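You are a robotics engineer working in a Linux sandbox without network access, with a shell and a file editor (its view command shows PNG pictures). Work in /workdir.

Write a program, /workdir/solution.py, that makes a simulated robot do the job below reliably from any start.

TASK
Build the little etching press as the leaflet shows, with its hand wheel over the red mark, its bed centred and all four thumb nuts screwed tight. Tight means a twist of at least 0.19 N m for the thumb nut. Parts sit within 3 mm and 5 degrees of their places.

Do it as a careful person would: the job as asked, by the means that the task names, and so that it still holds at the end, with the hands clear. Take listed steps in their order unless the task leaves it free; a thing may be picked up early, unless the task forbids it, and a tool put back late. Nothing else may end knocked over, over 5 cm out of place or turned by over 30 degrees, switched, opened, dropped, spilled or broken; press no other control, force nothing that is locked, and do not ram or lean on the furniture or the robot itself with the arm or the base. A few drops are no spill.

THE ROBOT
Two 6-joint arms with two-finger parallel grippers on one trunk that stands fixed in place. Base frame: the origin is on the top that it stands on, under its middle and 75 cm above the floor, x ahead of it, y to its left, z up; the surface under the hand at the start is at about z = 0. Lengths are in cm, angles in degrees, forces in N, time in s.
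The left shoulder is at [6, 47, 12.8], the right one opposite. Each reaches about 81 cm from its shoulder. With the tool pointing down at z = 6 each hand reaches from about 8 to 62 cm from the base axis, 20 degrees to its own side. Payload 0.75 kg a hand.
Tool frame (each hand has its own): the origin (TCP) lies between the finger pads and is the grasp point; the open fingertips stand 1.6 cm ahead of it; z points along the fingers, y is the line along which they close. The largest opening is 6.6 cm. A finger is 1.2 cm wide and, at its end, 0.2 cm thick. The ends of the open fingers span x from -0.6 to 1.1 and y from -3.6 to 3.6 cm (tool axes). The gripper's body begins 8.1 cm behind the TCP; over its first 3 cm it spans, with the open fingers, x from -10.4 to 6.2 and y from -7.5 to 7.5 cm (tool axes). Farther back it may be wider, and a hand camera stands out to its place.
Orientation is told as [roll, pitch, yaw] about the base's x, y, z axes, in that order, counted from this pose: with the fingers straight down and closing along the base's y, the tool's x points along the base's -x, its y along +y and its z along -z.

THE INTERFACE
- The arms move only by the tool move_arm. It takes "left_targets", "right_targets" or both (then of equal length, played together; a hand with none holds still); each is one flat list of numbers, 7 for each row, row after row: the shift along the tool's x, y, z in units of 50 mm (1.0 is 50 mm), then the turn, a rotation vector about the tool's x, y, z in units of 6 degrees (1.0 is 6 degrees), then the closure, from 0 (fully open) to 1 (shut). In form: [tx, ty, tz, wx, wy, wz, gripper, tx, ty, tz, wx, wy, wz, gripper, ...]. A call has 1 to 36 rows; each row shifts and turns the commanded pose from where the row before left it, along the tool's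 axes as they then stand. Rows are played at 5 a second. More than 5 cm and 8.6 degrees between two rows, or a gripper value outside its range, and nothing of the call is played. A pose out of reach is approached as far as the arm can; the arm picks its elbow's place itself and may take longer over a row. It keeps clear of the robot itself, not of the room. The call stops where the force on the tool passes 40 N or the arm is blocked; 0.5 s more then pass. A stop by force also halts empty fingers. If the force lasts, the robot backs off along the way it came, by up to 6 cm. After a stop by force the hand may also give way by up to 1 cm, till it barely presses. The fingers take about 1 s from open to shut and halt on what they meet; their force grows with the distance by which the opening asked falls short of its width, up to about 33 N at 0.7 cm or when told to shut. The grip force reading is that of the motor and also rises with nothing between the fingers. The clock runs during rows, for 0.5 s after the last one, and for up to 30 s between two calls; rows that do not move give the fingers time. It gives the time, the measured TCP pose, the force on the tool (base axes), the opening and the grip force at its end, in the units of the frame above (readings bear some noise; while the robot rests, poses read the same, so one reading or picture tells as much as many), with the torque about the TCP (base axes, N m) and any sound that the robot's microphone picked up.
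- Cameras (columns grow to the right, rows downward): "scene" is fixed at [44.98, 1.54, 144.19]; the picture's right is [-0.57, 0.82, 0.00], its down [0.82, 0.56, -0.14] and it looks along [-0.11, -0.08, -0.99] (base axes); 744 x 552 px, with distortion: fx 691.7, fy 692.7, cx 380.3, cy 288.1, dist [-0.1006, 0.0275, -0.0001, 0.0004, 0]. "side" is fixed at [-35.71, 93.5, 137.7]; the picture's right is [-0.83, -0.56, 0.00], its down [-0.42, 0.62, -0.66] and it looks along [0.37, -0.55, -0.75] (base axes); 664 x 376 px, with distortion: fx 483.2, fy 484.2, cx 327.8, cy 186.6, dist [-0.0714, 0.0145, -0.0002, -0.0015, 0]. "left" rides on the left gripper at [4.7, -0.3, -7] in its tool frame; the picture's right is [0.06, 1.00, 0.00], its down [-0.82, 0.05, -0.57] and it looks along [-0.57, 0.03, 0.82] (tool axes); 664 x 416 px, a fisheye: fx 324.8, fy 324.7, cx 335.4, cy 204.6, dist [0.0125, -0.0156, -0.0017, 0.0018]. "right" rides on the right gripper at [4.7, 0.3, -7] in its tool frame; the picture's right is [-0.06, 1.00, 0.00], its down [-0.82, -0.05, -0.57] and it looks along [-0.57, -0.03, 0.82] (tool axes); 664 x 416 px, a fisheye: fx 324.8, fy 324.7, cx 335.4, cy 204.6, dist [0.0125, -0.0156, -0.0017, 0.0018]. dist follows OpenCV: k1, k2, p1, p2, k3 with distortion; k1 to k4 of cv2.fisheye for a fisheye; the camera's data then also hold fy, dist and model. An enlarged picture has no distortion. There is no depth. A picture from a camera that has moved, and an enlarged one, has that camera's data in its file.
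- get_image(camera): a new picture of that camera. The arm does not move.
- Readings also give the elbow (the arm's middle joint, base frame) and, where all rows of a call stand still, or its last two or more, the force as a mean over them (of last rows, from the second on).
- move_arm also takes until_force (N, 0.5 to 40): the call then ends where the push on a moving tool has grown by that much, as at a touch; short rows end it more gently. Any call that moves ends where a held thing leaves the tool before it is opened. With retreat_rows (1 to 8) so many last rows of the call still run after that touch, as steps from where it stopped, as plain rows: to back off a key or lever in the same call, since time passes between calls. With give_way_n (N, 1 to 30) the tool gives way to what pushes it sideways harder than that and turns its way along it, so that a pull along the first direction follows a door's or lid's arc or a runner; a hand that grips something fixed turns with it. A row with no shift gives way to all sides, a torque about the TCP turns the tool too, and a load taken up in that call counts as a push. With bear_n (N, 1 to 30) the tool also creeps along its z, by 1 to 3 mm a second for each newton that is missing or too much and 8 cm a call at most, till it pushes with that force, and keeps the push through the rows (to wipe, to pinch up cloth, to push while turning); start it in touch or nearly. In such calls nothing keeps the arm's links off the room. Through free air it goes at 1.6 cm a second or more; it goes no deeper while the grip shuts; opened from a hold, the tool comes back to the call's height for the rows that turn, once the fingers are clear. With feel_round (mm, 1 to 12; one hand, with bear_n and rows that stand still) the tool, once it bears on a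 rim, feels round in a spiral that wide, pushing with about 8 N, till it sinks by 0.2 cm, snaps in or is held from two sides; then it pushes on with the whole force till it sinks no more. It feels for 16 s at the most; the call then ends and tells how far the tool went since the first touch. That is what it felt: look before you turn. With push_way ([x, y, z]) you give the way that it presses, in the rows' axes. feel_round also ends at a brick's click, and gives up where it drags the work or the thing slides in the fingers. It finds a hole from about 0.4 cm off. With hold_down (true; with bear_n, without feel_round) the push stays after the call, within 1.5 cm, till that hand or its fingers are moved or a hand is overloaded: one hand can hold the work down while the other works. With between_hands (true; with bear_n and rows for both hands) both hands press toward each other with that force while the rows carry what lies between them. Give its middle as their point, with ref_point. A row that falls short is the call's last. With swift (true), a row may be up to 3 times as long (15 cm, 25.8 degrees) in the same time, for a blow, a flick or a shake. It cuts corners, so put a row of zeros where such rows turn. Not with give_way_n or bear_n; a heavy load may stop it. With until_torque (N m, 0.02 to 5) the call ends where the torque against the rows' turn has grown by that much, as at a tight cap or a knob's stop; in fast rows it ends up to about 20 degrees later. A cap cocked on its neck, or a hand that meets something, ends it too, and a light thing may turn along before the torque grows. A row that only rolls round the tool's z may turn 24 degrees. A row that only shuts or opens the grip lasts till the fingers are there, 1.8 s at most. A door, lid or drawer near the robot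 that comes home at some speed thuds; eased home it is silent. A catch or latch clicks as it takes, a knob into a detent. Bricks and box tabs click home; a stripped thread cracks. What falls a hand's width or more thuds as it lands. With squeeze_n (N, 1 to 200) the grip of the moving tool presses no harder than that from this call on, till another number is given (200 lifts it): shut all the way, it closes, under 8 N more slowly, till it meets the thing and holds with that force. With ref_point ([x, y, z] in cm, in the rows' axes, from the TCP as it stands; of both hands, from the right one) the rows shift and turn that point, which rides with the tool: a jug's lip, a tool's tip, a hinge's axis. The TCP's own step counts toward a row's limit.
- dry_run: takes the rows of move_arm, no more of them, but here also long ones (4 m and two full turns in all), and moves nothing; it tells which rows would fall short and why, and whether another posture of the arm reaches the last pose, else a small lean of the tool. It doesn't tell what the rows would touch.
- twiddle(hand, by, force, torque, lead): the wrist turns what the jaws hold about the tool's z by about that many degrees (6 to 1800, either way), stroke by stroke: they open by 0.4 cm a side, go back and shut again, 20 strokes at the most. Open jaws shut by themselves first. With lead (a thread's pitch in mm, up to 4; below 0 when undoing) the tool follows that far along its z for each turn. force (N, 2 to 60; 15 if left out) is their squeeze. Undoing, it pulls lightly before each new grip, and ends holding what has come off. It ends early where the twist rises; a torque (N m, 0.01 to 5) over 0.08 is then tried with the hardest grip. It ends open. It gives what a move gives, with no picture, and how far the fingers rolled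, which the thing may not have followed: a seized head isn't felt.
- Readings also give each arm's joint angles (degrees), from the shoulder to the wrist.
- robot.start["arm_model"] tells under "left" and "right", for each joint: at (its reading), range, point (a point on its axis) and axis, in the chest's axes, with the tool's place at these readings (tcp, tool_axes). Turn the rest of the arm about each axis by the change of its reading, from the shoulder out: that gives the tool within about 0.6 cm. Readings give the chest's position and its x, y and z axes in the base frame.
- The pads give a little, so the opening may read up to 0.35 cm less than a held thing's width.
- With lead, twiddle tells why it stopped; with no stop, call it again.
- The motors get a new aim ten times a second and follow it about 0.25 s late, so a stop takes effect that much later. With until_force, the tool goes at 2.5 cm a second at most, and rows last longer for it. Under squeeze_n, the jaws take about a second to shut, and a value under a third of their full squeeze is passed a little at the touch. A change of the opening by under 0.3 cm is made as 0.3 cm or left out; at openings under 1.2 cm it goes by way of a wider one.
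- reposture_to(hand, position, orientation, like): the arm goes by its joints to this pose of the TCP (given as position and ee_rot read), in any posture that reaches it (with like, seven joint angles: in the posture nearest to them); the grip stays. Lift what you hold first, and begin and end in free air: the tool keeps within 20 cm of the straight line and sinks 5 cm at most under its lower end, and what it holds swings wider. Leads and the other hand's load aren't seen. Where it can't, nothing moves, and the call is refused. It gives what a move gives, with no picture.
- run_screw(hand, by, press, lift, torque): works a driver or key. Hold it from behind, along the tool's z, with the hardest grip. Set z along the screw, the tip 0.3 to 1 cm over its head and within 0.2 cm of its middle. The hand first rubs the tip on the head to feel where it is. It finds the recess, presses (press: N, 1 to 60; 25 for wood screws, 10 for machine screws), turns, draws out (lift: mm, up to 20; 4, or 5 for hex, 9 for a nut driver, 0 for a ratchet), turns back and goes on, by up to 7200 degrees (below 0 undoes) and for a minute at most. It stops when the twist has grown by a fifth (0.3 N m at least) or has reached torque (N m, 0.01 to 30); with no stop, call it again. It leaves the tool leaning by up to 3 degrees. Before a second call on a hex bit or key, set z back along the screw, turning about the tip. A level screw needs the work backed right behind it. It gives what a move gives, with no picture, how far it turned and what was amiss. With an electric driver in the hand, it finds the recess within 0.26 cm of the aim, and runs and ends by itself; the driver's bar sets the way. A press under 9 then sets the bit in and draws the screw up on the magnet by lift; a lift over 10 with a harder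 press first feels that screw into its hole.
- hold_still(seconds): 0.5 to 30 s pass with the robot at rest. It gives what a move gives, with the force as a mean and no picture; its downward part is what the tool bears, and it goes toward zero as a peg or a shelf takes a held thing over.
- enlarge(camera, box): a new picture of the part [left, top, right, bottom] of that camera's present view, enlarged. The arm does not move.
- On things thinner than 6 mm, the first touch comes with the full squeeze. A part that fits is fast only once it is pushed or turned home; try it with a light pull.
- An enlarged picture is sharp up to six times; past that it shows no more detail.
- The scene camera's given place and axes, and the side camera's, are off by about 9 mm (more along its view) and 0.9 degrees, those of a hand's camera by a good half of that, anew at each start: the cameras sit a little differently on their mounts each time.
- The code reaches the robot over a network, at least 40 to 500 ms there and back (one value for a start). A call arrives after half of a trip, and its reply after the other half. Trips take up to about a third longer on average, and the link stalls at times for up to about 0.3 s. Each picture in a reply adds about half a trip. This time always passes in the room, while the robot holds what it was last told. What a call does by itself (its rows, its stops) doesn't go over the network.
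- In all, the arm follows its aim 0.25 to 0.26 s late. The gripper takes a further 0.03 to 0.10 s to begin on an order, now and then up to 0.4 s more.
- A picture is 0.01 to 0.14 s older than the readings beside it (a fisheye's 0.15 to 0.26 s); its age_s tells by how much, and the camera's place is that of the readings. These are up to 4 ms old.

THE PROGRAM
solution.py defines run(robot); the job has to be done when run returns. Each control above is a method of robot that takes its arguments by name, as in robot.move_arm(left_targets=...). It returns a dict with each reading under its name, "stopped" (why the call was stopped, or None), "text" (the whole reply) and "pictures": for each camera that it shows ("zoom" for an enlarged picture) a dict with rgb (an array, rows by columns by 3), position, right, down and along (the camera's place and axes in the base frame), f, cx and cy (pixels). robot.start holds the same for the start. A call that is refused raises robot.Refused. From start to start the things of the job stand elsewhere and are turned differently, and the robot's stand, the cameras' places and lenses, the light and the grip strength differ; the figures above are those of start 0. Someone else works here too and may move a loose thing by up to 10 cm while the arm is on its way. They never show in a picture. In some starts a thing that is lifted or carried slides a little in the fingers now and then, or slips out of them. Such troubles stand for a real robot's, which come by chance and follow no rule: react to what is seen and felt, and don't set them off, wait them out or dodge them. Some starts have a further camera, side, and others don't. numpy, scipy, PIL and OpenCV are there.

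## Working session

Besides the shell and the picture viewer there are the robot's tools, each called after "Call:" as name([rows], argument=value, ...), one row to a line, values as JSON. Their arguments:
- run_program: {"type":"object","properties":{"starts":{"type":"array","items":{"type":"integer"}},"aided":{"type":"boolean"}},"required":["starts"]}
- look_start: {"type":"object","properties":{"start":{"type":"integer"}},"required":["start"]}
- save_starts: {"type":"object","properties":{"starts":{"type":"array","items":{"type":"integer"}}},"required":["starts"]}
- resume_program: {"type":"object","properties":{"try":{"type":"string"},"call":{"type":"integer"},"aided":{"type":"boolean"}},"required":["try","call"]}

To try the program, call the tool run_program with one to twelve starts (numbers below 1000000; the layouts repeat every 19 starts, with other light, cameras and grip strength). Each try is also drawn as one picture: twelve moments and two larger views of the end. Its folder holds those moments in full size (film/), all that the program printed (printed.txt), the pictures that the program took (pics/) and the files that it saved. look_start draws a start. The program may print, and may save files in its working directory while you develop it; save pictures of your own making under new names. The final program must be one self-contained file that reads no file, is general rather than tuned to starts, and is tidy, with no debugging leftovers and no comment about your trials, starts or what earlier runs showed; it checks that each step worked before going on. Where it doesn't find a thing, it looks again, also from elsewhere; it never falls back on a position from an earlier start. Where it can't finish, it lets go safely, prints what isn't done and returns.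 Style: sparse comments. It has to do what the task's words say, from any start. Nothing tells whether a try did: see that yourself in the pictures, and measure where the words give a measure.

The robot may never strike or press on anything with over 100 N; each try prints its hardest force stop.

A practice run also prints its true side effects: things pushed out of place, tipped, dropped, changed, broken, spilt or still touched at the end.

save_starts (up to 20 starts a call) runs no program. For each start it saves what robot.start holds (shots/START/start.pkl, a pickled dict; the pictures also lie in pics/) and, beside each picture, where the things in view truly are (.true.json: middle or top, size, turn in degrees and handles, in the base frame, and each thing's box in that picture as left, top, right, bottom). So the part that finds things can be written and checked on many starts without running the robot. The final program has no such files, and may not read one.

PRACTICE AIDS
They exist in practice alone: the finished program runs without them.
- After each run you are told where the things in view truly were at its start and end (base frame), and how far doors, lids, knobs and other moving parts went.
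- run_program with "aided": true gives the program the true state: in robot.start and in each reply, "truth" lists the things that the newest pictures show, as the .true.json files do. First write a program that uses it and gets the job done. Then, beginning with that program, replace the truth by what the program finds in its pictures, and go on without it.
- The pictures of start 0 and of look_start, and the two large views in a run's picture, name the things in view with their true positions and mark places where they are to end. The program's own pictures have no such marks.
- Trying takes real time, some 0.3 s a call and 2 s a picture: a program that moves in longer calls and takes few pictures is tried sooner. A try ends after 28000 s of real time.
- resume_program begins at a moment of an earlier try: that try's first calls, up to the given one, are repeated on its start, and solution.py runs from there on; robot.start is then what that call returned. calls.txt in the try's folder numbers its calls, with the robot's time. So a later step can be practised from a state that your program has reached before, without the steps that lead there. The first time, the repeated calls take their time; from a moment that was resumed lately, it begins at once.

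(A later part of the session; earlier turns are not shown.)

```bash
cd /workdir && cat src/40_arm.py
```

```text
# ---------------------------------------------------------------- the arms

HAND = np.array([[0.0, 0, 1], [0, 1, 0], [-1, 0, 0]])


def forward(Q, lengths):
    """Tool poses, from the shoulder, for rows of waist, shoulder, elbow and three wrist angles."""
    Q = np.atleast_2d(Q)
    upper = Rotation.from_euler("ZY", Q[:, :2], degrees=True)
    fore = Rotation.from_euler("ZY", np.c_[Q[:, 0], Q[:, 1] + Q[:, 2]], degrees=True)
    hand = fore * Rotation.from_euler("XYX", Q[:, 3:], degrees=True)
    T = np.tile(np.eye(4), (len(Q), 1, 1))
    T[:, :3, :3] = hand.as_matrix() @ HAND
    T[:, :3, 3] = sum(length * link.apply(X) for length, link in zip(lengths, (upper, fore, hand)))
    return T


def inverse(T, lengths):
    """The angles with the elbow up and the wrist bent down; nan where out of reach."""
    T = np.reshape(T, (-1, 4, 4))
    a, b, c = lengths
    W = T[:, :3, 3] - c * T[:, :3, 2]
    with np.errstate(invalid="ignore"):
        elbow = np.arccos((norm(W) ** 2 - a * a - b * b) / (2 * a * b))
    waist = np.arctan2(W[:, 1], W[:, 0])
    shoulder = -np.arctan2(W[:, 2], norm(W[:, :2])) - np.arctan2(b * np.sin(elbow), a + b * np.cos(elbow))
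    M = Rotation.from_euler("ZY", np.c_[waist, np.nan_to_num(shoulder + elbow)]).inv().as_matrix() @ T[:, :3, :3] @ HAND.T
    wrist = np.arctan2(M[:, 1, 0], -M[:, 2, 0]), np.arccos(np.clip(M[:, 0, 0], -1, 1)), np.arctan2(M[:, 0, 1], M[:, 0, 2])
    return np.degrees(np.column_stack([waist, shoulder, elbow, *wrist]))


class Link:
    """The robot, with its newest readings."""

    def __init__(self, robot):
        self.robot, self.last, self.still = robot, dict(robot.start), True

    def call(self, control, **arguments):
        reply = getattr(self.robot, control)(**arguments)
        self.last.update(reply)
        self.still = control in ("hold_still", "get_image", "enlarge")
        return reply

    def picture(self, camera, box=None):
        if not self.still:
            self.call("hold_still", seconds=0.5)
        if box is None:
            return View(self.call("get_image", camera=camera)["pictures"][camera])
        return View(self.call("enlarge", camera=camera, box=[int(round(v)) for v in box])["pictures"]["zoom"])


class Body:
    """An arm's true geometry: how its joints' zeros, its foot and its camera differ from what is read."""

    DOUBT = np.r_[0.7, 0.7, 0.7, 2, 2, 1.5, 1, 1, 0.2, 0.3, 0.3, 0.4, 0.4, 0.7, 0.35, 0.35, 0.35, 4, 4, 8]

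    def __init__(self, shoulder, lengths, camera):
        self.shoulder, self.lengths, self.stated = shoulder, lengths, camera
        self.sightings, self.agreed = [], 0
        self.set(np.zeros(20))

    def set(self, x):
        self.x, self.zero = x, x[:6]
        self.foot = frame(self.shoulder + x[6:9], rot([x[9], x[10], 0]))
        self.camera = self.stated @ frame(x[11:14], rot(x[14:17]))

    def poses(self, Q):
        return self.foot @ forward(Q + self.zero, self.lengths)

    def joints(self, T):
        return inverse(inv(self.foot) @ np.asarray(T), self.lengths) - self.zero

    def learn(self, q, eye, fit, B, settled):
        """Takes in a fit of the base, seen from the camera pose eye at the joint angles q. Gives the base's pose."""
        noise = fit.cov + np.diag(np.repeat([0.02, 0.05], 3) ** 2)
        self.sightings.append((q, inv(fit.T) @ eye, np.linalg.inv(np.linalg.cholesky(noise))))
        Q, eyes, weight = map(np.array, zip(*self.sightings))

        def base():
            return B if settled else frame(B[:3, 3] + [*self.x[17:19], 0], rot(Z * self.x[19]) @ B[:3, :3])

        def misfit(x):
            self.set(x * self.DOUBT)
            T, seen = self.poses(Q) @ self.camera, base() @ eyes
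            turn = Rotation.from_matrix(seen[:, :3, :3] @ T[:, :3, :3].transpose(0, 2, 1)).as_rotvec(degrees=True)
            return np.r_[np.einsum("nij,nj->ni", weight, np.c_[seen[:, :3, 3] - T[:, :3, 3], turn]).ravel(), x]

        best = least_squares(misfit, np.r_[self.x[:17], 0, 0, 0] / self.DOUBT, loss="soft_l1", f_scale=2.5, max_nfev=25)
        misses = np.abs(misfit(best.x)[:-20]).reshape(-1, 6).max(1)
        self.agreed = int(np.sum(misses < 6))
        return base()


class Stopped(Exception):
    """A move did not go through."""


class Arm:
    """One arm: its rows, the sag and friction of its joints, and its camera."""

    def __init__(self, link, name):
        self.link, self.name = link, name
        model = link.last["arm_model"][name]
        points = np.array(model["point"])
        self.shoulder = points[1] + link.last["chest position"]
        self.side = np.sign(self.shoulder[1])
        self.lengths = norm(np.diff([points[1], points[3], points[5], model["tcp"]], axis=0))
        self.lens = View(link.last["pictures"][name])
        self.body = Body(self.shoulder, self.lengths, inv(self.reading) @ self.lens.T)
        real = [0, 1, 3, 4, 5, 6]
        self.limits = np.array(model["range"])[real].T + (self.q - np.array(model["at"])[real]) * [0, 1, 1, 0, 1, 0]
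        self.closure = 0.0
        self.order = self.aim = None
        self.way, self.bias = np.zeros(6), np.zeros(6)

    def read(self, key):
        return self.link.last[f"{self.name}_{key}"]

    @property
    def reading(self):
        return frame(self.read("position"), Rotation.from_euler("xyz", self.read("ee_rot"), degrees=True).as_matrix() @ DOWN)

    @property
    def q(self):
        return inverse(shifted(self.reading, -self.shoulder), self.lengths)[0]

    @property
    def pose(self):
        return self.body.poses(self.q)[0]

    def lead(self, Q, way):
        """By how much the aim has to lead the joints, against weight and friction."""
        Q = np.atleast_2d(Q)
        upper, fore, roll, pitch = np.radians([Q[:, 1], Q[:, 1] + Q[:, 2], Q[:, 3], Q[:, 4]])
        out = np.cos(fore) * np.cos(pitch) - np.sin(fore) * np.sin(pitch) * np.cos(roll)
        upper, fore, none = np.cos(upper), np.cos(fore), 0 * out
        sag = np.c_[none, -1.08 * upper - 0.5 * fore - 0.3 * out, -0.65 * fore - 0.3 * out,
                    0.6 * np.sin(roll) * np.sin(pitch), -0.35 * out, none]
        return sag + way * (np.array([0.21, 0.3, 0.28, 0.1, 0.1, 0.36]) + 0.42 * np.abs(sag))

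    def command(self, control, **arguments):
        try:
            reply = self.link.call(control, **arguments)
        except self.link.robot.Refused as refusal:
            raise Stopped(str(refusal))
        if reply["stopped"] or any("out of reach" in key for key in reply):
            self.order = None
            raise Stopped(reply["stopped"] or "out of reach")
        return reply

    def anchor(self):
        """Gives the arm a known commanded pose where it stands."""
        self.way, self.bias = np.zeros(6), np.zeros(6)
        self.aim = self.q + self.lead(self.q, 0)[0]
        order = shifted(forward(self.aim, self.lengths)[0], self.shoulder)
        angles = Rotation.from_matrix(order[:3, :3] @ DOWN).as_euler("xyz", degrees=True)
        self.command("reposture_to", hand=self.name, position=order[:3, 3].tolist(), orientation=angles.tolist(),
                     like=list(self.read("joint angles")))
        self.order = order

    def play(self, aims, **options):
        rows = []
        for T in frame(self.shoulder) @ forward(aims, self.lengths):
            for pose in between(self.order, T, 4.9, 8.4):
                step = inv(self.order) @ pose
                rows += [*step[:3, 3] / 5, *rotvec(step) / 6, self.closure]
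                self.order = pose
        self.aim = np.atleast_2d(aims)[-1]
        for i in range(0, len(rows), 7 * 36):
            self.command("move_arm", **{f"{self.name}_targets": [float(v) for v in rows[i:i + 7 * 36]]}, **options)

    def follow(self, Q, speed=3.5, rest=0):
        """Goes along a path of joint angles, at up to speed cm a row."""
        if self.order is None:
            self.anchor()
        Q = np.r_[[self.q], np.atleast_2d(Q)]
        if not np.isfinite(Q).all():
            raise Stopped("out of reach")
        T = forward(Q, self.lengths)
        turn = Rotation.from_matrix(T[1:, :3, :3] @ T[:-1, :3, :3].transpose(0, 2, 1)).magnitude()
        rows = np.r_[0, np.cumsum(np.maximum(norm(np.diff(T[:, :3, 3], axis=0)) / speed, np.degrees(turn) / 7) + 1e-6)]
        pace = np.r_[0.5, np.ones(int(rows[-1])), 0.4] if rows[-1] > 1 else np.ones(1)
        at = np.r_[0, np.cumsum(pace)] / pace.sum() * rows[-1]
        Q = np.column_stack([np.interp(at, rows, joint) for joint in Q.T])
        aims, mark = [], Q[0]
        for q in Q[1:]:
            moved = np.abs(q - mark) > [0.03, 0.04, 0.05, 0.1, 0.1, 0.15]
            self.way, mark = np.where(moved, np.sign(q - mark), self.way), np.where(moved, q, mark)
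            aims.append(q + self.lead(q, self.way)[0] + self.bias)
        self.play(aims + aims[-1:] * rest)

    def roll(self, by, pace=23.9, **options):
        """Turns the last joint alone. Returns False where until_torque ends that."""
        if self.order is None:
            self.anchor()
        n = 1 + int(abs(by) / pace)
        self.aim, self.order = self.aim + np.r_[np.zeros(5), by], self.order @ frame(R=rot(Z * by))
        try:
            self.command("move_arm", **{f"{self.name}_targets": [0, 0, 0, 0, 0, float(by / n / 6), self.closure] * n}, **options)
        except Stopped as stop:
            if "torque grew" not in str(stop):
                raise
            return False
        return True

    def trim(self):
        """In free air: takes up what the readings show of the lead that is needed."""
        if self.order is not None:
            self.bias = np.clip(self.aim - self.q - self.lead(self.q, self.way)[0], -2, 2)

    def glide(self, T, speed=2.0, rest=0):
        self.follow(self.body.joints(between(self.pose, T, 0.5, 2)), speed, rest)

    def settle(self, T, points, within, tries=5):
        """Brings points that ride with the tool to where they are at T, to within so much along x, y and z."""
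        for i in range(tries):
            if (np.abs(apply(T, points) - apply(self.pose, points)) < np.multiply(within, 1 + 0.06 * i)).all():
                return
            self.trim()
            self.glide(T)
            if norm(T[:3, 3] - self.pose[:3, 3]) > 0.85:
                raise Stopped("something is in the way")

    def lower(self, T, points, speed):
        """Goes down to T. Returns whether the points that ride with the tool came down with it."""
        self.trim()
        self.glide(T, speed)
        return (apply(self.pose, points) - apply(T, points)).mean(0)[2] < 0.5

    def grip(self, opening, **options):
        if self.order is None:
            self.anchor()
        self.closure = float(np.clip(1 - opening / OPEN, 0, 1))
        self.play([self.aim], **options)
        return self.read("grip_width")

    def mount(self, view, q):
        view.T = self.body.poses(q)[0] @ self.body.camera
        view.blind = [(finger_shape(round(self.read("grip_width"), 1)), inv(self.body.camera))]
        return view

    def look(self, box=None):
        view = self.link.picture(self.name, box)
        view.q = self.q
        return self.mount(view, self.q)

    def study(self, points):
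        """A whole picture, and one enlarged round the points."""
        view = self.look()
        uv = np.clip(view.project(points), 0, view.size)
        half = np.clip(0.55 * np.ptp(uv, axis=0).max() + 25, 70, 170)
        middle = np.clip((uv.min(0) + uv.max(0)) / 2, half, view.size - half)
        return [view, self.look([*(middle - half), *(middle + half)])]
```

```bash
cd /workdir && cat src/50_plan.py
```

```text
# ---------------------------------------------------------------- free space

CRUISE = 14.5    # the hand and its load travel above this height


class Space:
    """What the arms have to keep clear of."""

    def __init__(self, arms):
        self.arms, self.things, self.B = arms, [], None
        self.outer, self.far = 59.5, 52.0
        self.table, self.mat, self.heights = np.ones(Chart.SIZE, bool), *np.zeros((2, *Chart.SIZE))
        stand = Shape().drum(O, 40 * Z, 5.0)
        for arm in arms:
            foot = arm.shoulder * [1, 1, 0]
            stand.drum(foot, foot + 0.6 * Z, 10.5).drum(foot, foot + 17 * Z, 7.8)
        self.stand, self.vacant = [(stand, frame())], []

    def placed(self, skip=()):
        base = [] if self.B is None else [(BASE.shape, self.B)]
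        return base + [(thing.shape, thing.T) for thing in self.things if thing not in skip]

    def cradles(self):
        return self.vacant + [(thing.kind.cradle, thing.T) for thing in self.things if thing.cradled]

    def take(self, thing):
        self.things.remove(thing)
        self.vacant += [(thing.kind.cradle, thing.T)] * thing.cradled
        thing.cradled = False

    def on_base(self, thing):
        return (np.abs((inv(self.B) @ thing.T)[:2, 3]) < [10, 7.5]).all()

    def press(self):
        """The base with the parts that are in their seats."""
        shape = Shape().include(BASE.shape)
        for thing in self.things:
            if thing.seated:
                shape.include(thing.shape, inv(self.B) @ thing.T)
        return shape

    def rebase(self, T):
        """Sets the base flat at T, with what is on it."""
        B = frame((*T[:2, 3], PLATE), rot(Z * heading(T[:3, 0])))
        for thing in filter(self.on_base, self.things):
            thing.T = B @ inv(self.B) @ thing.T
        self.B, self.heights = B, np.where(Chart.apart([(BASE.shape, B)]) == 0, PLATE, MAT * self.mat)

    def height(self, shape, poses):
        hull = shape.hull @ poses[..., :3, :3].swapaxes(-1, -2) + poses[..., None, :3, 3]
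        return (hull[..., 2] - self.heights[Chart.cell(hull)]).min(-1)

    def room(self, arm, Q):
        """How much room the joint limits, the elbow, the forearm and the arm's foot leave; below 0 where there is none."""
        Q = np.atleast_2d(Q)
        lo = np.maximum(arm.limits[0] + 3, [-180, -180, 17, -110, 18, -180])
        hi = np.minimum(arm.limits[1] - 3, [180, 180, 155, 110, 180, 180])
        waist, upper, fore = np.radians([Q[:, 0], Q[:, 1], Q[:, 1] + Q[:, 2]])
        out, up = arm.lengths[0] * np.cos(upper), arm.shoulder[2] - arm.lengths[0] * np.sin(upper)
        room = np.where(out < 0, self.outer - 7.5 - arm.side * (arm.shoulder[1] + out * np.sin(waist)), 9)
        posts = [] if self.B is None else [(apply(self.B, (x, y, POST_TOP)), 0.4) for x in (-3, 3) for y in (-5, 5)]
        for top, r in [(99 * Z, 5.0)] + posts:
            x, y, _ = top - arm.shoulder
            along, aside = x * np.cos(waist) + y * np.sin(waist) - out, y * np.cos(waist) - x * np.sin(waist)
            run = np.clip(along / np.maximum(np.cos(fore), 0.05), 0, arm.lengths[1])
            room = np.minimum(room, np.maximum(np.hypot(along - run * np.cos(fore), aside) - r, up - run * np.sin(fore) - top[2]) - 4)
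        T = forward(np.nan_to_num(Q), arm.lengths)
        sideways, outward = np.einsum("nij,ni->jn", T[:, :2, 1:3], unit(T[:, :2, 3]))
        low = T[:, 2, 3] + arm.shoulder[2]
        needed = 11.3 + 5 * np.abs(sideways) + np.interp(outward, (-0.55, -0.3, 0.2), (0, 0.6, 8)) * np.interp(low, (4, 8), (1, 0.3))
        room = np.minimum(room, np.maximum(2 * (norm(T[:, :2, 3]) - needed), low - 11))
        return np.nan_to_num(np.minimum(np.minimum(Q - lo, hi - Q).min(1) / 3, room), nan=-9)

    def clearance(self, shape, poses, skip=(), cap=1.5):
        """How far a shape at each of the poses stays from the things and from the edges of the work place."""
        poses = np.reshape(poses, (-1, 4, 4))
        points = np.concatenate([apply(T, other.skin) for other, T in self.stand + self.cradles() + self.placed(skip)])
        hull = shape.hull @ poses[:, :3, :3].transpose(0, 2, 1) + poses[:, None, :3, 3]
        points = points[((points > hull.min((0, 1)) - cap) & (points < hull.max((0, 1)) + cap)).all(1)]
        slope = (self.far + 0.7 * hull[..., 2] - hull[..., 0]) * 0.8
        clear = np.minimum(slope, self.outer - np.abs(hull[..., 1])).min(1).clip(max=cap)
        for i, T in enumerate(poses):
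            near = points[((points > hull[i].min(0) - cap) & (points < hull[i].max(0) + cap)).all(1)]
            if len(near) and clear[i] > 0:
                clear[i] = min(clear[i], shape.distance(apply(inv(T), near), cap).min())
        return clear

    def spots(self, count=5):
        """Free places on the table that both arms reach."""
        P = np.array([(x, y, 0.0) for x in np.arange(8, 40, 2) for y in np.arange(-24, 25, 3)])
        points = np.concatenate([apply(T, shape.skin) for shape, T in self.stand + self.cradles() + self.placed()])
        points = points[points[:, 2] < 5][:, :2]
        ring = Chart.cell(P[:, None] + circle(O, Z, 3.5, 12)[0])
        worth = np.array([min(norm(points - p[:2]).min(), 9) for p in P])
        worth -= 0.3 * np.max([norm(P - arm.shoulder) for arm in self.arms], 0)
        worth -= 99 * ((np.ptp(self.heights[ring], axis=1) > 0) | ~self.table[ring].all(1))
        found = []
        for _ in range(count):
            found.append(P[worth.argmax()] + Z * self.heights[Chart.cell(P[worth.argmax()])])
            worth -= 20 * (norm(P - found[-1]) < 4.5)
        return found

    def route(self, arm, shape, goal):
        """A path of joint angles to goal that goes up and over everything, or None."""
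        a, b, _ = arm.lengths

        def polar(q):
            upper, fore = np.radians([q[1], q[1] + q[2]])
            return np.r_[q[0], a * np.cos(upper) + b * np.cos(fore), -a * np.sin(upper) - b * np.sin(fore), q[3], q[1] + q[2] + q[4], q[5]]

        def joints(P):
            elbow = np.arccos(np.clip((P[:, 1] ** 2 + P[:, 2] ** 2 - a * a - b * b) / (2 * a * b), -1, 1))
            shoulder = np.degrees(-np.arctan2(P[:, 2], P[:, 1]) - np.arctan2(b * np.sin(elbow), a + b * np.cos(elbow)))
            return np.c_[P[:, 0], shoulder, np.degrees(elbow), P[:, 3], P[:, 4] - shoulder - np.degrees(elbow), P[:, 5]]

        def lowest(P):
            T = arm.body.poses(joints(P))
            return (T[:, 2, :3] @ shape.hull.T).min(1) + T[:, 2, 3]

        def raised(p, height, near=29):
            h = p[2] + max(height - lowest(p[None])[0], 0)
            p = np.r_[p[0], np.clip(p[1], near, np.sqrt((a + b - 1.2) ** 2 - h * h)), h, p[3:]]
            p[4] -= max(0, joints(p[None])[0, 4] - arm.limits[1, 4] + 6)
            return p

        def stray(p, by):
            return p + max(by, 0) * RNG.normal(size=6) * [12, 5, 0, 15, 15, 40]

        def spare(Q):
            poses = arm.body.poses(Q)
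            return np.minimum(self.clearance(shape, poses), self.height(shape, poses))

        def path(*points):
            steps = [3 + int(norm(d * [0.6, 0.8, 0.8, 0.3, 0.3, 0.15])) for d in np.diff(points, axis=0)]
            return joints(np.concatenate([np.linspace(p, n, count)[1:] for p, n, count in zip(points, points[1:], steps)]))

        def free(Q, *ends):
            ends = joints(np.array(ends))
            return self.room(arm, Q).min() > self.room(arm, ends).min(initial=0) - 0.5 and spare(Q).min() >= spare(ends).min(initial=1) - 0.15

        def exits(p):
            for i in range(70):
                end = raised(stray(p, (i - 3) / 30), CRUISE + 3 * (i // 2 % 2), max(29 - i // 4, 22))
                way = [p, np.r_[p[:2], p[2] + i % 2 * (end[2] - p[2]) / 2, p[3:]], end]
                if free(path(*way), p):
                    yield way

        first, last = polar(arm.q), polar(goal)
        near = norm(arm.body.poses(goal)[0, :3, 3] - arm.pose[:3, 3]) < 8
        if (near or lowest(np.linspace(first, last, 9)).min() > CRUISE) and free(path(first, last), first, last):
            return path(first, last)
        for i, out, back in zip(range(24), itertools.cycle(exits(first)), itertools.cycle(exits(last))):
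            middle = [raised(stray((out[-1] + back[-1]) / 2, i / 20), CRUISE + RNG.uniform(0, 6))] * (i > 3)
            if free(path(out[-1], *middle, back[-1]), out[-1], back[-1]):
                return path(*out, *middle, *back[::-1])
        return None


# ---------------------------------------------------------------- grasps

class Move:
    """One visit of a hand to a stop: the part's pose there, the tool's, and the opening to come or leave with."""

    def __init__(self, stop, arm, pose, tool, width, opening, up):
        self.stop, self.arm, self.pose, self.tool = stop, arm, pose, tool
        self.width, self.opening, self.up = width, opening, up
        self.hover = self.above(stop.lift)

    def above(self, height):
        return shifted(self.pose @ self.tool, self.up * height)


class Stop:
    """A place where a part is taken or left, with a cost for each of its poses there and each hold (arm and grasp)."""

    def __init__(self, plan, T, lift, thing=None, seat=None):
        self.plan, self.space, self.lift, self.thing, self.seat = plan, plan.space, lift, thing, seat
        self.poses, self.moves = T @ plan.kind.turns, {}
        tools = self.poses[:, None] @ plan.grasps
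        self.ups = np.broadcast_to(Z, (*tools.shape[:2], 3))
        if thing and not thing.cradled and not self.space.on_base(thing):
            self.ups = tools[..., :3, 2] / np.minimum(tools[..., 2, 2:3], -0.1)
        elif thing:
            self.ups = unit(Z - tools[..., :3, 1] * tools[..., 2, 1:2])
        hovers = tools.copy()
        hovers[..., :3, 3] += lift * self.ups
        lean = np.degrees(np.arccos(np.clip(-tools[..., 2, 2], -1, 1)))
        screwed = seat is not None and seat.kind is NUT
        ok = (lean < (8 if screwed else 58)) & (np.abs(tools[..., 2, 1]) < 0.25)
        cost = np.full((len(self.poses), 2, len(plan.grasps)), np.inf)
        for i, arm in enumerate(self.space.arms if ok.any() else ()):
            low, high = arm.body.joints(tools[ok]), arm.body.joints(hovers[ok])
            room = np.minimum(self.space.room(arm, low), self.space.room(arm, high))
            price = (lean[ok] / (18 if seat else 25)) ** 2 + (np.clip(48 - high[:, 2], 0, 99) / 18) ** 2 + 0.3 * np.clip(3 - room, 0, 3)
            price += (high[:, 5] + 180) / 60 if screwed else 0
            price += 0.4 * ~alike(hovers[ok], arm.pose) * bool(seat or thing)
            price += sum(2.5 * alike(tools[ok], T) for other, T in plan.failures if other is arm)
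            cost[:, i][ok] = np.where(room > 0, price, np.inf)
        self.cost = cost.reshape(len(self.poses), -1)

    def move(self, hold):
        """The cheapest way to use a hold here, or None if a look at its way in has just made it dearer."""
        key = self.cost[:, hold].argmin(), hold
        if key not in self.moves:
            self.moves[key], more = self.weigh(*key)
            self.cost[key] += more
            if more > 0.05:
                return None
        return self.moves[key]

    def weigh(self, k, hold):
        space, plan = self.space, self.plan
        i, g = divmod(hold, len(plan.grasps))
        pose, width = self.poses[k], plan.widths[g]
        T, up = pose @ plan.grasps[g], self.ups[k, g]
        heights = np.r_[0.1, 0.35, 0.6, 0.9, 1.3, np.arange(2, self.lift + 0.5)]
        path = np.array([shifted(T, up * h) for h in heights])
        best = None, np.inf
        for margin in (0.8, 0.45) if self.thing else (0.45,):
            opening = round(min(width + 2 * margin, OPEN), 1)
            clear = space.clearance(hand_shape(opening), path, plan.things if self.seat else [self.thing])
            if self.seat:
                clear = np.minimum.accumulate(clear[::-1])[::-1][:5 if self.seat.threaded else 2]
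                prices = np.where(clear > 0.03, 1.2 * heights[:len(clear)] + 6 * np.clip(0.6 - clear, 0, 1) ** 2, np.inf)
                rise, price = heights[prices.argmin()], prices.min()
            else:
                lowest = space.height(plan.kind.shape, pose)
                rise = max(0, 0.12 + np.clip(lowest, -0.3, 0) - space.height(hand_shape(opening), T))
                price = 5 * rise + 4 * np.clip(0.9 - clear.min(), 0, 1) ** 2 + 0.5 * (margin < 0.5 and self.thing is not None)
                if rise > 0.5 or clear.min() < 0.03:
                    price = np.inf
                if not self.thing and (abs(lowest) > 0.05 or space.clearance(plan.kind.shape, pose)[0] < 1.4):
                    price = np.inf
            if price < best[1]:
                move = Move(self, space.arms[i], pose, plan.grasps[g], width, opening, up)
                move.rise = rise
                best = move, price
        return best


def alike(poses, T):
    return (norm(poses[..., :3, 3] - T[:3, 3]) < 2.5) & (np.sum(poses[..., :3, :3] * T[:3, :3], (-1, -2)) > 2.85)


class Plan:
    """The cheapest chain of grasps that takes a part to its seat, by way of the table to turn it or to change hands."""

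    RELAY = 4.0

    def __init__(self, space, seat, things, load, failures):
        self.space, self.kind, self.things, self.failures = space, seat.kind, things, failures
        self.grasps = np.array(self.kind.grasps + ([load.grasp] if load else []))
        self.widths = self.kind.widths + ([load.width] if load else [])
        self.held = (space.arms.index(load.arm) + 1) * len(self.grasps) - 1 if load else None
        self.stops = [Stop(self, space.B @ seat.T, seat.lift, seat=seat)]
        self.sources = [] if load else [Stop(self, thing.T, self.lift(thing), thing) for thing in things]
        self.moves, self.cost = self.search()
        if self.cost > self.RELAY + 1:
            self.stops += self.relays(self.kind.rests)
            self.moves, self.cost = self.search()

    def lift(self, thing):
        return max(5.5, self.space.on_base(thing) * (PLATE + POST_TOP + 1.4 - apply(thing.T, thing.shape.hull)[:, 2].min()))

    def relays(self, rests):
        return [Stop(self, self.kind.lying(rest, *spot, yaw), 5.0) for spot in self.space.spots()
                for rest in rests for yaw in self.kind.yaws(rest, 30)]

    def aside(self):
        """The cheapest way to lay the load on the table: flat if that can be done, else as it hangs."""
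        for rests in (self.kind.rests, [DOWN @ self.grasps[-1, :3, :3].T]):
            stops = self.relays(rests)
            while np.isfinite(costs := [stop.cost[:, self.held].min() for stop in stops]).any():
                if move := stops[np.argmin(costs)].move(self.held):
                    return move
        raise Stopped("no free place")

    def search(self):
        least = np.array([stop.cost.min(0) for stop in self.stops])
        while True:
            value = np.r_[0, np.full(len(least) - 1, np.inf)]
            for _ in range(5):
                onward = (least + value[:, None]).min(0)
                value[1:] = self.RELAY + (least[1:] + onward).min(1, initial=np.inf)
            if self.sources:
                totals = np.array([source.cost.min(0) + onward for source in self.sources])
                source, hold = np.unravel_index(totals.argmin(), totals.shape)
                total, moves = totals.min(), [(self.sources[source], hold)]
            else:
                hold, total, moves = self.held, onward[self.held], []
            if total > 60:
                return [], np.inf
            visited = []
            while 0 not in visited and len(visited) < 5:
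                visited.append((least[:, hold] + value).argmin())
                moves.append((self.stops[visited[-1]], hold))
                if visited[-1]:
                    hold = (least[visited[-1]] + onward).argmin()
                    moves.append((self.stops[visited[-1]], hold))
            moves = [stop.move(hold) for stop, hold in moves]
            if all(moves):
                return moves, total
            least[visited] = [self.stops[i].cost.min(0) for i in visited]
```

```bash
cd /workdir && sed -n 1,270p src/60_job.py
```

```text
# ---------------------------------------------------------------- the job

class Unfinished(Exception):
    """The job cannot go on."""


class Load:
    """What a hand holds; grasp is the tool's pose in the part's frame."""

    def __init__(self, arm, thing, grasp, width):
        self.arm, self.thing, self.grasp, self.width = arm, thing, grasp, width

    @property
    def pose(self):
        return self.arm.pose @ inv(self.grasp)


class Job:
    def __init__(self, robot):
        self.link = Link(robot)
        self.arms = [Arm(self.link, name) for name in ("left", "right")]
        self.space = Space(self.arms)
        self.seats = leaflet()
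        self.load, self.out = None, set(self.arms)
        self.failures, self.doubts = [], []    # tool poses that did not work; places where no part was to be had

    # moving about

    def carried(self, arm):
        shape = hand_shape(round(arm.read("grip_width"), 1))
        if self.load and self.load.arm is arm:
            shape = Shape().include(shape).include(self.load.thing.shape, inv(self.load.grasp))
        return shape

    def nearest(self, point):
        return min(self.arms, key=lambda arm: norm(point - arm.shoulder))

    def travel(self, arm, T):
        for other in self.out - {arm}:
            self.park(other)
        self.out.add(arm)
        self.go(arm, T)

    def go(self, arm, T):
        goal = arm.body.joints(T)[0]
        path = self.space.route(arm, self.carried(arm), goal) if np.isfinite(goal).all() else None
        if path is None:
            raise Stopped("no free way")
        arm.bias[:] = 0
        arm.follow(path)

    def park(self, arm):
        self.go(arm, frame((33, 42 * arm.side, 25), DOWN))
        self.out.discard(arm)

    def back_off(self, arm):
        """Up, and away from the arm's foot, as far as the arm reaches or till it is over everything."""
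        arm.order, T = None, arm.pose
        lowest, out = apply(T, self.carried(arm).hull)[:, 2].min(), (T[:3, 3] - arm.shoulder) * [1, 1, 0]
        up = Z + 0.6 * unit(out) * (norm(out) < 17)
        path = arm.body.joints([shifted(T, h * up) for h in np.arange(0.5, max(CRUISE - lowest, 1), 0.5)])
        path = path[np.cumprod(path[:, 2] > 12) > 0]
        with contextlib.suppress(Stopped):
            if len(path):
                arm.follow(path, 1.5)

    # looking round

    def vantage(self, arm, point, spin, out, aside):
        for lean in range(0, 40, 5):
            R = rot(Z * heading(point - arm.shoulder)) @ rot([aside, -out - lean, 0]) @ rot(Z * spin) @ DOWN
            T = frame(point - R @ (arm.body.camera[:3, 3] + [-8, 0, 22.5]), R)
            T[2, 3] = max(T[2, 3], 17.5)
            if self.space.room(arm, arm.body.joints(T))[0] > 0 and self.space.clearance(self.carried(arm), T)[0] > 1:
                return T
        raise Stopped("no such view")

    def spot_base(self, view):
        """Looks for the base where it is expected, and else by its red mark."""
        fits, eye, press = [], view.T[:3, 3], self.space.press()
        held = [(self.load.thing.shape, self.load.pose)] if self.load else []
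        for _ in range(0 if self.space.B is None else 3):
            fits.append(Fit([view], press, self.space.B, loose(0.5, 2.5), eye, held))
            if fits[-1].score > 0.55:
                break
        else:
            chart = Chart([view])
            for (x, y, yaw), more in itertools.product(chart.guesses(MARK, MARK.rests[0], chart.shown, 4), (0, 180)):
                T = frame((x, y, PLATE), rot(Z * (yaw + more))) @ frame(6.8 * Y)
                fits.append(Fit([view], press, T, loose((0.5, 0.5, 1), (3, 3, 6)), np.array([x, y, PLATE]), held))
        for fit in sorted(fits, key=lambda fit: -fit.score)[:1]:
            fit = Fit([view], press, fit.T, loose(0.5, 2.0), eye, held, search=False)
            if fit.score > 0.5 and fit.count > 90:
                return fit
        return None

    def circle_base(self, arm):
        """Views of the base from one side after another, each with its fit or None."""
        angles = [(0, 5, 0), (70, 30, 0), (140, 15, 25), (60, 10, -25), (-60, 35, 15), (-130, 10, -20), (-50, 10, 28)]
        for i, (spin, out, aside) in enumerate(angles + list(RNG.uniform((-150, 0, -28), (150, 35, 28), (14, 3)))):
            guess = np.array([32, 6 * arm.side, PLATE]) + min(i, 6) * RNG.uniform(-2, 2, 3) * [1, 2, 0]
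            try:
                self.travel(arm, self.vantage(arm, (guess if self.space.B is None else self.space.B[:3, 3]) + 3 * Z, spin, out, aside))
            except Stopped:
                continue
            view = arm.look()
            yield view, self.spot_base(view)
        raise Unfinished("the press's base was not found")

    def calibrate(self, arm):
        """Learns the arm's true geometry from the base. Returns the views."""
        space, views, settled = self.space, [], self.space.B is not None
        for view, fit in self.circle_base(arm):
            views.append(view)
            if fit:
                if space.B is None:
                    space.rebase(fit.T)
                space.B = arm.body.learn(view.q, view.T, fit, space.B, settled)
            if arm.body.agreed >= 7:
                return [arm.mount(view, view.q) for view in views]

    def survey(self, arm, cells, views=(), height=23):
        """Takes pictures till all the cells have been seen well."""
        space, views = self.space, list(views)

        def worth(view):
            return ramp(view.sharpness(cells, space.stand + space.placed()[:1]), 0.55, 0.8)

        seen, options, chosen = np.max([np.zeros(len(cells))] + [worth(view) for view in views], 0), [], []
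        for cell in cells[RNG.integers(len(cells), size=260)]:
            R = rot(Z * heading(cell - arm.shoulder)) @ rot(Y * RNG.uniform(-12, 25)) @ rot(Z * RNG.uniform(0, 360)) @ DOWN
            reach = np.clip(norm((cell - arm.shoulder)[:2]) + RNG.uniform(-8, 8), 22, 46)
            T = frame(arm.shoulder * [1, 1, 0] + reach * unit((cell - arm.shoulder) * [1, 1, 0]) + height * Z, R)
            q = arm.body.joints(T)[0]
            if space.room(arm, q)[0] > 0.5 and space.clearance(hand_shape(OPEN), T)[0] > 1:
                options.append((T, worth(arm.mount(arm.lens, q))))
        while options and len(chosen) < 9:
            T, gain = max(options, key=lambda option: np.maximum(option[1] - seen, 0).sum())
            if np.maximum(gain - seen, 0).sum() < 3:
                break
            chosen.append(T)
            seen = np.maximum(seen, gain)
        while chosen:
            T = chosen.pop(np.argmin(norm((arm.body.joints(chosen) - arm.q) * [2, 1, 1, 1, 1, 1])))
            try:
                self.travel(arm, T)
                views.append(arm.look())
            except Stopped:
                self.back_off(arm)
        return views

    def cells(self, arm):
        P = np.array([(x, y, 1.0) for x in range(0, 57, 2) for y in range(-59, 60, 2)])
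        return P[(P[:, 1] * arm.side > -8) & (self.space.stand[0][0].distance(P * [1, 1, 0.3]) > 0.5)
                 & ((P[:, 0] > 10) | (np.abs(P[:, 1]) < 45)) & self.space.table[Chart.cell(P)]]

    def note(self, chart, kind, least=0.3):
        """Adds the parts of a kind that the chart shows and that are not known yet."""
        space = self.space
        area = space.table & chart.clear & (chart.grid[..., 0] > -1) & (sum(norm(chart.grid - p) < 1.5 for p in self.doubts) < 2)
        for form in filter(None, (kind.cradled, kind)):
            missing = kind.count - sum(thing.kind is kind for thing in space.things)
            known = space.placed() + space.cradles() * (form is kind)
            for fit in chart.find(form, missing, area, space.heights, known) if missing else ():
                if fit.worth > least:
                    space.things.append(Thing(kind, fit.T, form is not kind))
                    reach = apply(fit.T, kind.shape.hull)
                    space.far, space.outer = max(space.far, reach[:, 0].max() + 2), max(space.outer, np.abs(reach[:, 1]).max() + 4.5)

    def explore(self):
        views = []
        for arm in self.arms:
            arm.grip(OPEN)
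        for arm in self.arms[::-1]:
            views += self.survey(arm, self.cells(arm), self.calibrate(arm))
        self.stock(Chart(views))

    def stock(self, chart):
        space = self.space
        space.table, space.mat = chart.ground(space.B)
        space.rebase(space.B)
        for kind in KINDS:
            self.note(chart, kind)

    def search(self, kind, near=None):
        """Looks for a missing part, first round where it was and then everywhere. Returns whether one was found."""
        space = self.space
        known = sum(thing.kind is kind for thing in space.things)
        arms = sorted(self.arms, key=lambda arm: 0 if near is None else norm(near - arm.shoulder))
        rounds = [(arm, height, 200, least) for height, least in ((22, 0.42), (18, 0.3)) for arm in arms]
        for arm, height, radius, least in [(arms[0], 18, 13, 0.4)] * (near is not None) + rounds:
            cells = self.cells(arm)
            cells = cells if near is None else cells[norm(cells - near) < radius]
            if len(cells):
                arm.grip(OPEN)
                self.note(Chart(self.survey(arm, cells, height=height)), kind, least)
            if sum(thing.kind is kind for thing in space.things) > known:
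                return True
        return False

    # close looks

    def refind(self, arm, thing):
        """Renews a loose part's pose from the hand's camera."""
        space, kind = self.space, thing.kind
        arm.grip(OPEN)
        views, others = arm.study(apply(thing.T, kind.shape.hull)), space.placed([thing])
        if space.on_base(thing):
            fits = [Fit(views, kind.shape, thing.T, loose(0.25, 3.0), others=others)]
        else:
            near = norm(Chart.grid - thing.T[:3, 3] * [1, 1, 0]) < 3.5
            fits = Chart(views).find(kind.cradled if thing.cradled else kind, 1, near, space.heights, others, thing.T)
        if not fits or (fits[0].score - 0.25) * np.sqrt(fits[0].count) < 1.9:
            self.lost(thing)
        elif kind is TOP and fits[0].T[:3, 1] @ thing.T[:3, 1] < 0:    # the wheel can be out of view
            thing.T = fits[0].T @ frame(R=HALF[1])
        else:
            thing.T = fits[0].T

    def examine(self, thing):
        """Renews the pose of a part that no grasp is known for."""
        arm = self.nearest(thing.T[:3, 3])
        for spin in RNG.uniform(-150, 150, 8):
            with contextlib.suppress(Stopped):
                self.travel(arm, self.vantage(arm, thing.T[:3, 3], spin, 0, 0))
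                return self.refind(arm, thing)

    def lost(self, thing):
        self.space.take(thing)
        self.doubts.append(thing.T[:3, 3] * [1, 1, 0])
        self.search(thing.kind, self.doubts[-1])

    def base_seen(self, arm, views):
        """The motion from where the base should be to where these views put it. A base that has slid is followed."""
        space = self.space
        held = [(self.load.thing.shape, self.load.pose)] if self.load else []

        def close():
            return Fit(views, BASE.shape, space.B, loose(0.06, 0.2), views[0].T[:3, 3], space.placed()[1:] + held, search=False)

        fit = close()
        if fit.score < 0.47:
            wide = Fit(views, space.press(), space.B, loose((0.5, 0.5, 0.05), (0.15, 0.15, 2.5)), others=held)
            space.rebase((wide if wide.score > 0.47 else next(fit for _, fit in self.circle_base(arm) if fit)).T)
            fit = close()
        return fit.T @ inv(space.B) if fit.score > 0.35 else frame()

    def inspect(self):
        """Renews the pose of the load in the fingers. Returns the views, or None if it is not seen there."""
        load, arm = self.load, self.load.arm
        shape, pad = load.thing.shape, apply(arm.pose, (PAD, 0, 0.9))
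        views = arm.study(apply(load.pose, shape.hull))
        fits = [Fit(views, shape, load.pose, loose((0.2, 0.08, 0.2), (1.5, 3, 1.5), arm.pose), pad)]
        for tip in (0, 12, -12, 25, -25, 40, -40) * (fits[0].score < 0.5):
            T = twist(np.r_[O, arm.pose[:3, 1] * tip], pad) @ load.pose
            fits.append(Fit(views, shape, T, loose((0.7, 0.1, 0.4), (2, 6, 2), arm.pose), pad))
        best = max(fits, key=lambda fit: fit.score)
        if best.score < 0.35:
            return None
        load.grasp = inv(best.T) @ arm.pose
        return views

    def check_seat(self, arm, thing, seat):
        """Looks whether the part has come to rest in its seat, or else where it is."""
        space, shape = self.space, thing.shape
        arm.grip(OPEN)
        views = arm.study(apply(thing.T, shape.hull))
        error, place = self.base_seen(arm, views), thing.T
        others = [(other, error @ T) for other, T in space.placed([thing])]
```

```bash
cd /workdir && sed -n 271,510p src/60_job.py
```

```text
        best = Fit(views, shape, error @ place, loose(seat.play, 0.7), others=others)
        if best.score < 0.6:
            rivals = [Fit(views, shape, shifted(error @ place, rise * Z), loose((0.2, 0.2, 0.3), 4.0), others=others)
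                      for rise in np.arange(0, seat.entry + 0.7, 0.6)]
            rivals = [fit for fit in rivals if fit.score > best.score + 0.07 and fit.T[2, 3] > best.T[2, 3] - 0.15]
            best = max(rivals + [best], key=lambda fit: fit.score)
        thing.T = inv(error) @ best.T
        if best.score < 0.3:
            self.lost(thing)
        elif (np.abs(gap(inv(place) @ thing.T, frame())) <= seat.slack).all():
            thing.T, thing.seated, seat.thing = place, True, thing

    def measure(self, arm, thing, prior):
        """Renews the pose of a part in the press. Gives its place in the base's frame."""
        views = arm.study(apply(thing.T, thing.shape.hull))
        error = self.base_seen(arm, views)
        fit = Fit(views, thing.shape, error @ thing.T, prior, others=[(other, error @ T) for other, T in self.space.placed([thing])])
        if fit.score < 0.35:
            raise Stopped(f"the {thing.kind.name} is not seen")
        thing.T = inv(error) @ fit.T
        return fit.T[:3, 3], (inv(self.space.B) @ thing.T)[:3, 3]

    # handling

    def holds(self):
        """Whether the load is still between the fingers; if not, it is looked for."""
        load = self.load
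        if load.arm.read("grip_width") > load.width - 0.75:
            return True
        self.load, place = None, load.pose[:3, 3] * [1, 1, 0]
        self.back_off(load.arm)
        self.search(load.thing.kind, place)
        return False

    def pick(self, move):
        arm, thing = move.arm, move.stop.thing
        tips = corners((0, -move.opening / 2, TIP), (1, move.opening / 2, TIP))
        arm.grip(move.opening)
        top = min(apply(thing.T, thing.shape.hull)[:, 2].max() - apply(move.above(0), tips)[:, 2].min(), 3.0)
        arm.lower(move.above(top + 0.5), tips, 2.0)
        arm.settle(move.above(top + 0.5), tips, (0.15, 0.15, 0.3))
        if all(arm.lower(move.above(height), tips, 1.0) for height in [top - 1] * int(top > move.rise + 1.8) + [move.rise]):
            arm.settle(move.above(move.rise), tips, (0.25, 0.25, 0.15), 2)
            if abs(arm.grip(0) + 0.1 - move.width) < 0.45:
                held = inv(arm.pose) @ thing.T
                held[1, 3] = 0
                self.load = Load(arm, thing, inv(held), move.width)
                self.space.take(thing)
        if not self.load:
            self.failures.append((arm, move.above(0)))
            arm.grip(move.opening)
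        arm.bias[:] = 0
        arm.glide(move.hover, 1.2)

    def release(self, move):
        load, self.load = self.load, None
        load.thing.T = load.pose
        self.space.things.append(load.thing)
        load.arm.grip(move.opening)
        load.arm.bias[:] = 0
        here = load.arm.pose
        load.arm.glide(shifted(here, (move.hover[2, 3] - here[2, 3]) * Z), 1.2)

    def put_down(self, move):
        arm, hull = move.arm, apply(inv(move.tool), self.load.thing.shape.hull)
        if arm.lower(move.above(2.4), hull, 2.0) and arm.lower(move.above(0.9), hull, 1.5):
            arm.settle(move.above(0.9), hull, (0.3, 0.3, 0.25))
            arm.lower(move.above(-0.15), hull, 0.6)
        self.release(move)

    def set_aside(self, seat):
        move = Plan(self.space, seat, [], self.load, []).aside()
        self.travel(move.arm, move.hover)
        self.put_down(move)

    def insert(self, move, error):
        """Lines the load up over its seat and lowers it. Returns whether it went in."""
        arm, seat, shape = move.arm, move.stop.seat, self.load.thing.shape
        low = apply(move.pose, shape.hull)[:, 2] < move.pose[2, 3] - 0.2
        points = apply(inv(move.tool), shape.hull[low] * [0.75, 0.75, 1])
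        arm.lower(error @ move.above(seat.entry + 0.35), points, 1.5)
        arm.settle(error @ move.above(seat.entry + 0.35), points, (0.07, 0.07, 0.22), 12)
        if arm.lower(error @ move.above(max(seat.entry - 1.0, move.rise)), points, 0.4):
            if seat.entry - 1.0 < move.rise or arm.lower(error @ move.above(move.rise), points, 0.7) or seat.threaded:
                if seat.kind in (BLOCK, BAR):    # their play on the posts goes outward, away from the rollers' ends
                    arm.glide(shifted(error @ move.above(move.rise), 0.035 * seat.T[1, 3] * self.space.B[:3, 1]))
                return True
        self.failures.append((arm, move.above(0)))
        arm.bias[:] = 0
        arm.glide(move.hover, 1.2)
        return False

    def fill(self, seat):
        """Brings a part to its seat, a step at a time, and plans anew after each look."""
        space, looked, error, unseen = self.space, None, frame(), 0
        self.failures, self.doubts = [], []
        for _ in range(70):
            if self.load and not self.holds():
                continue
            things = [thing for thing in space.things if thing.kind is seat.kind and not thing.seated]
            if not self.load and not things:
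                if self.search(seat.kind):
                    continue
                raise Unfinished(f"no {seat.kind.name} was found that the fingers can take")
            things = list(filter(space.on_base, things)) or things
            moves = Plan(space, seat, things, self.load, self.failures).moves
            if not moves and not self.load and looked is not things[0]:
                looked = things[0]
                self.examine(looked)
                continue
            awkward = not moves and not self.load and seat.kind.small
            if awkward:    # a small part can be taken from any side, as if it stood upright, and laid in the open
                things[0].T = frame(things[0].T[:3, 3])
                moves = Plan(space, seat, things, None, self.failures).moves
            if not moves:
                self.set_aside(seat) if self.load else self.lost(things[0])
                continue
            move, arm = moves[0], moves[0].arm
            try:
                subject = move.stop.thing or self.load
                if looked is not subject or not alike(move.hover, arm.pose):
                    self.travel(arm, move.hover)
                    looked = subject
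                    if not self.load:
                        self.refind(arm, subject)
                    elif self.holds():
                        views = self.inspect()
                        error = self.base_seen(arm, views) if views and move.stop.seat else frame()
                        unseen += not views
                        if not views and unseen % 2:
                            self.set_aside(seat)
                    continue
                looked = None
                if not self.load:
                    self.pick(move)
                    if self.load and awkward:
                        self.set_aside(seat)
                elif not move.stop.seat:
                    self.put_down(move)
                elif self.insert(move, error):
                    thing = self.load.thing
                    self.release(move)
                    thing.T = move.pose
                    self.check_seat(arm, thing, seat)
                    if seat.thing:
                        return
            except Stopped:
                looked = None
                self.failures.append((arm, move.above(0)))
                self.back_off(arm)
        raise Unfinished(f"a {seat.kind.name} would not go into its place")

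    def tighten(self, seat):
        """Turns a nut down stroke by stroke, slowly for the last two turns, till it has taken well over the twist asked for."""
        nut, twist_wanted, wrung = seat.thing, 0.36, False
        arm = self.nearest(nut.T[:3, 3])
        R = rot(Z * (heading(nut.T[:3, 3] - arm.shoulder) + 150)) @ DOWN
        for _ in range(30):
            try:
                arm.grip(3.8)
                if norm((arm.pose - nut.T)[:2, 3]) < 0.5:
                    arm.roll(-150 - arm.q[5])
                else:
                    self.back_off(arm)
                    self.travel(arm, frame(nut.T[:3, 3] + 4 * Z, R))
                middle, place = self.measure(arm, nut, loose((0.1, 0.1, 0.2), 1.0))
                height = place[2] - NUT_SEAT
                if wrung and height < 0.15:
                    seat.tight = True
                    return self.back_off(arm)
                T = frame(middle + 1.3 * Z - 0.1 * R[:, 0], R)
                if norm((arm.pose - T)[:2, 3]) > 1 or not arm.lower(T, [O], 1.5):
                    raise Stopped("the fingers are not round the nut")
                arm.settle(T, [O], (0.12, 0.12, 0.15))
                by, pace = (285, 23.9) if height > 0.2 else (200, 5)
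                if abs(arm.grip(0) - 2.25) < 0.3 and not arm.roll(by, pace, until_torque=0.2):
                    wrung = any(arm.roll(3) and arm.read("ft_torque")[2] > twist_wanted for _ in range(12))
                    twist_wanted = max(twist_wanted - 0.03, 0.28)
            except Stopped:
                arm.grip(3.8)
                self.back_off(arm)
        raise Unfinished("a thumb nut would not go tight")

    def centre_bed(self):
        """Looks whether the bed is still centred, and else slides it back by its near end."""
        space, bed = self.space, next(seat.thing for seat in self.seats if seat.kind is BED)
        arm, tips = self.nearest(space.B[:3, 3]), [TIP * Z]
        for _ in range(6):
            end = space.B @ frame((-8.5, 0, 5.95), DOWN)
            try:
                arm.grip(OPEN)
                self.travel(arm, shifted(end, 8 * Z))
                middle, place = self.measure(arm, bed, loose((0.5, 0.06, 0.05), 0.5, space.B))
                if abs(place[0]) < 0.2:
                    return
                end = shifted(end, middle - apply(space.B, (0, 0, place[2])))
                arm.lower(shifted(end, 1.3 * Z), tips, 2.0)
                arm.settle(shifted(end, 1.3 * Z), tips, (0.3, 0.12, 0.25))
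                if arm.lower(end, tips, 1.0):
                    arm.grip(0)
                    arm.settle(shifted(arm.pose, -place[0] * space.B[:3, 0]), tips, (0.06, 0.3, 0.3))
            except Stopped:
                pass
            arm.grip(OPEN)
            self.back_off(arm)
        raise Unfinished("the bed is not centred")

    def build(self):
        self.explore()
        for seat in self.seats:
            self.fill(seat)
            if seat.kind is NUT:
                self.tighten(seat)
            if seat.kind is BED or seat is self.seats[-1]:
                self.centre_bed()

    def finish(self):
        for _ in range(3):
            with contextlib.suppress(Stopped):
                if self.load:
                    self.set_aside(next(seat for seat in self.seats if not seat.thing))
        for arm in self.arms * 2:
            try:
                if arm in self.out:
                    self.park(arm)
            except Stopped:
                self.back_off(arm)


def run(robot):
    job = Job(robot)
    try:
        job.build()
    except (Unfinished, Stopped) as trouble:
        missing = ", ".join(seat.kind.name for seat in job.seats if not seat.thing) or "nothing"
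        slack = sum(seat.kind is NUT and not seat.tight for seat in job.seats)
        print(f"Not finished: {trouble}. Not in place: {missing}. Nuts not tight: {slack}.")
    job.finish()
```

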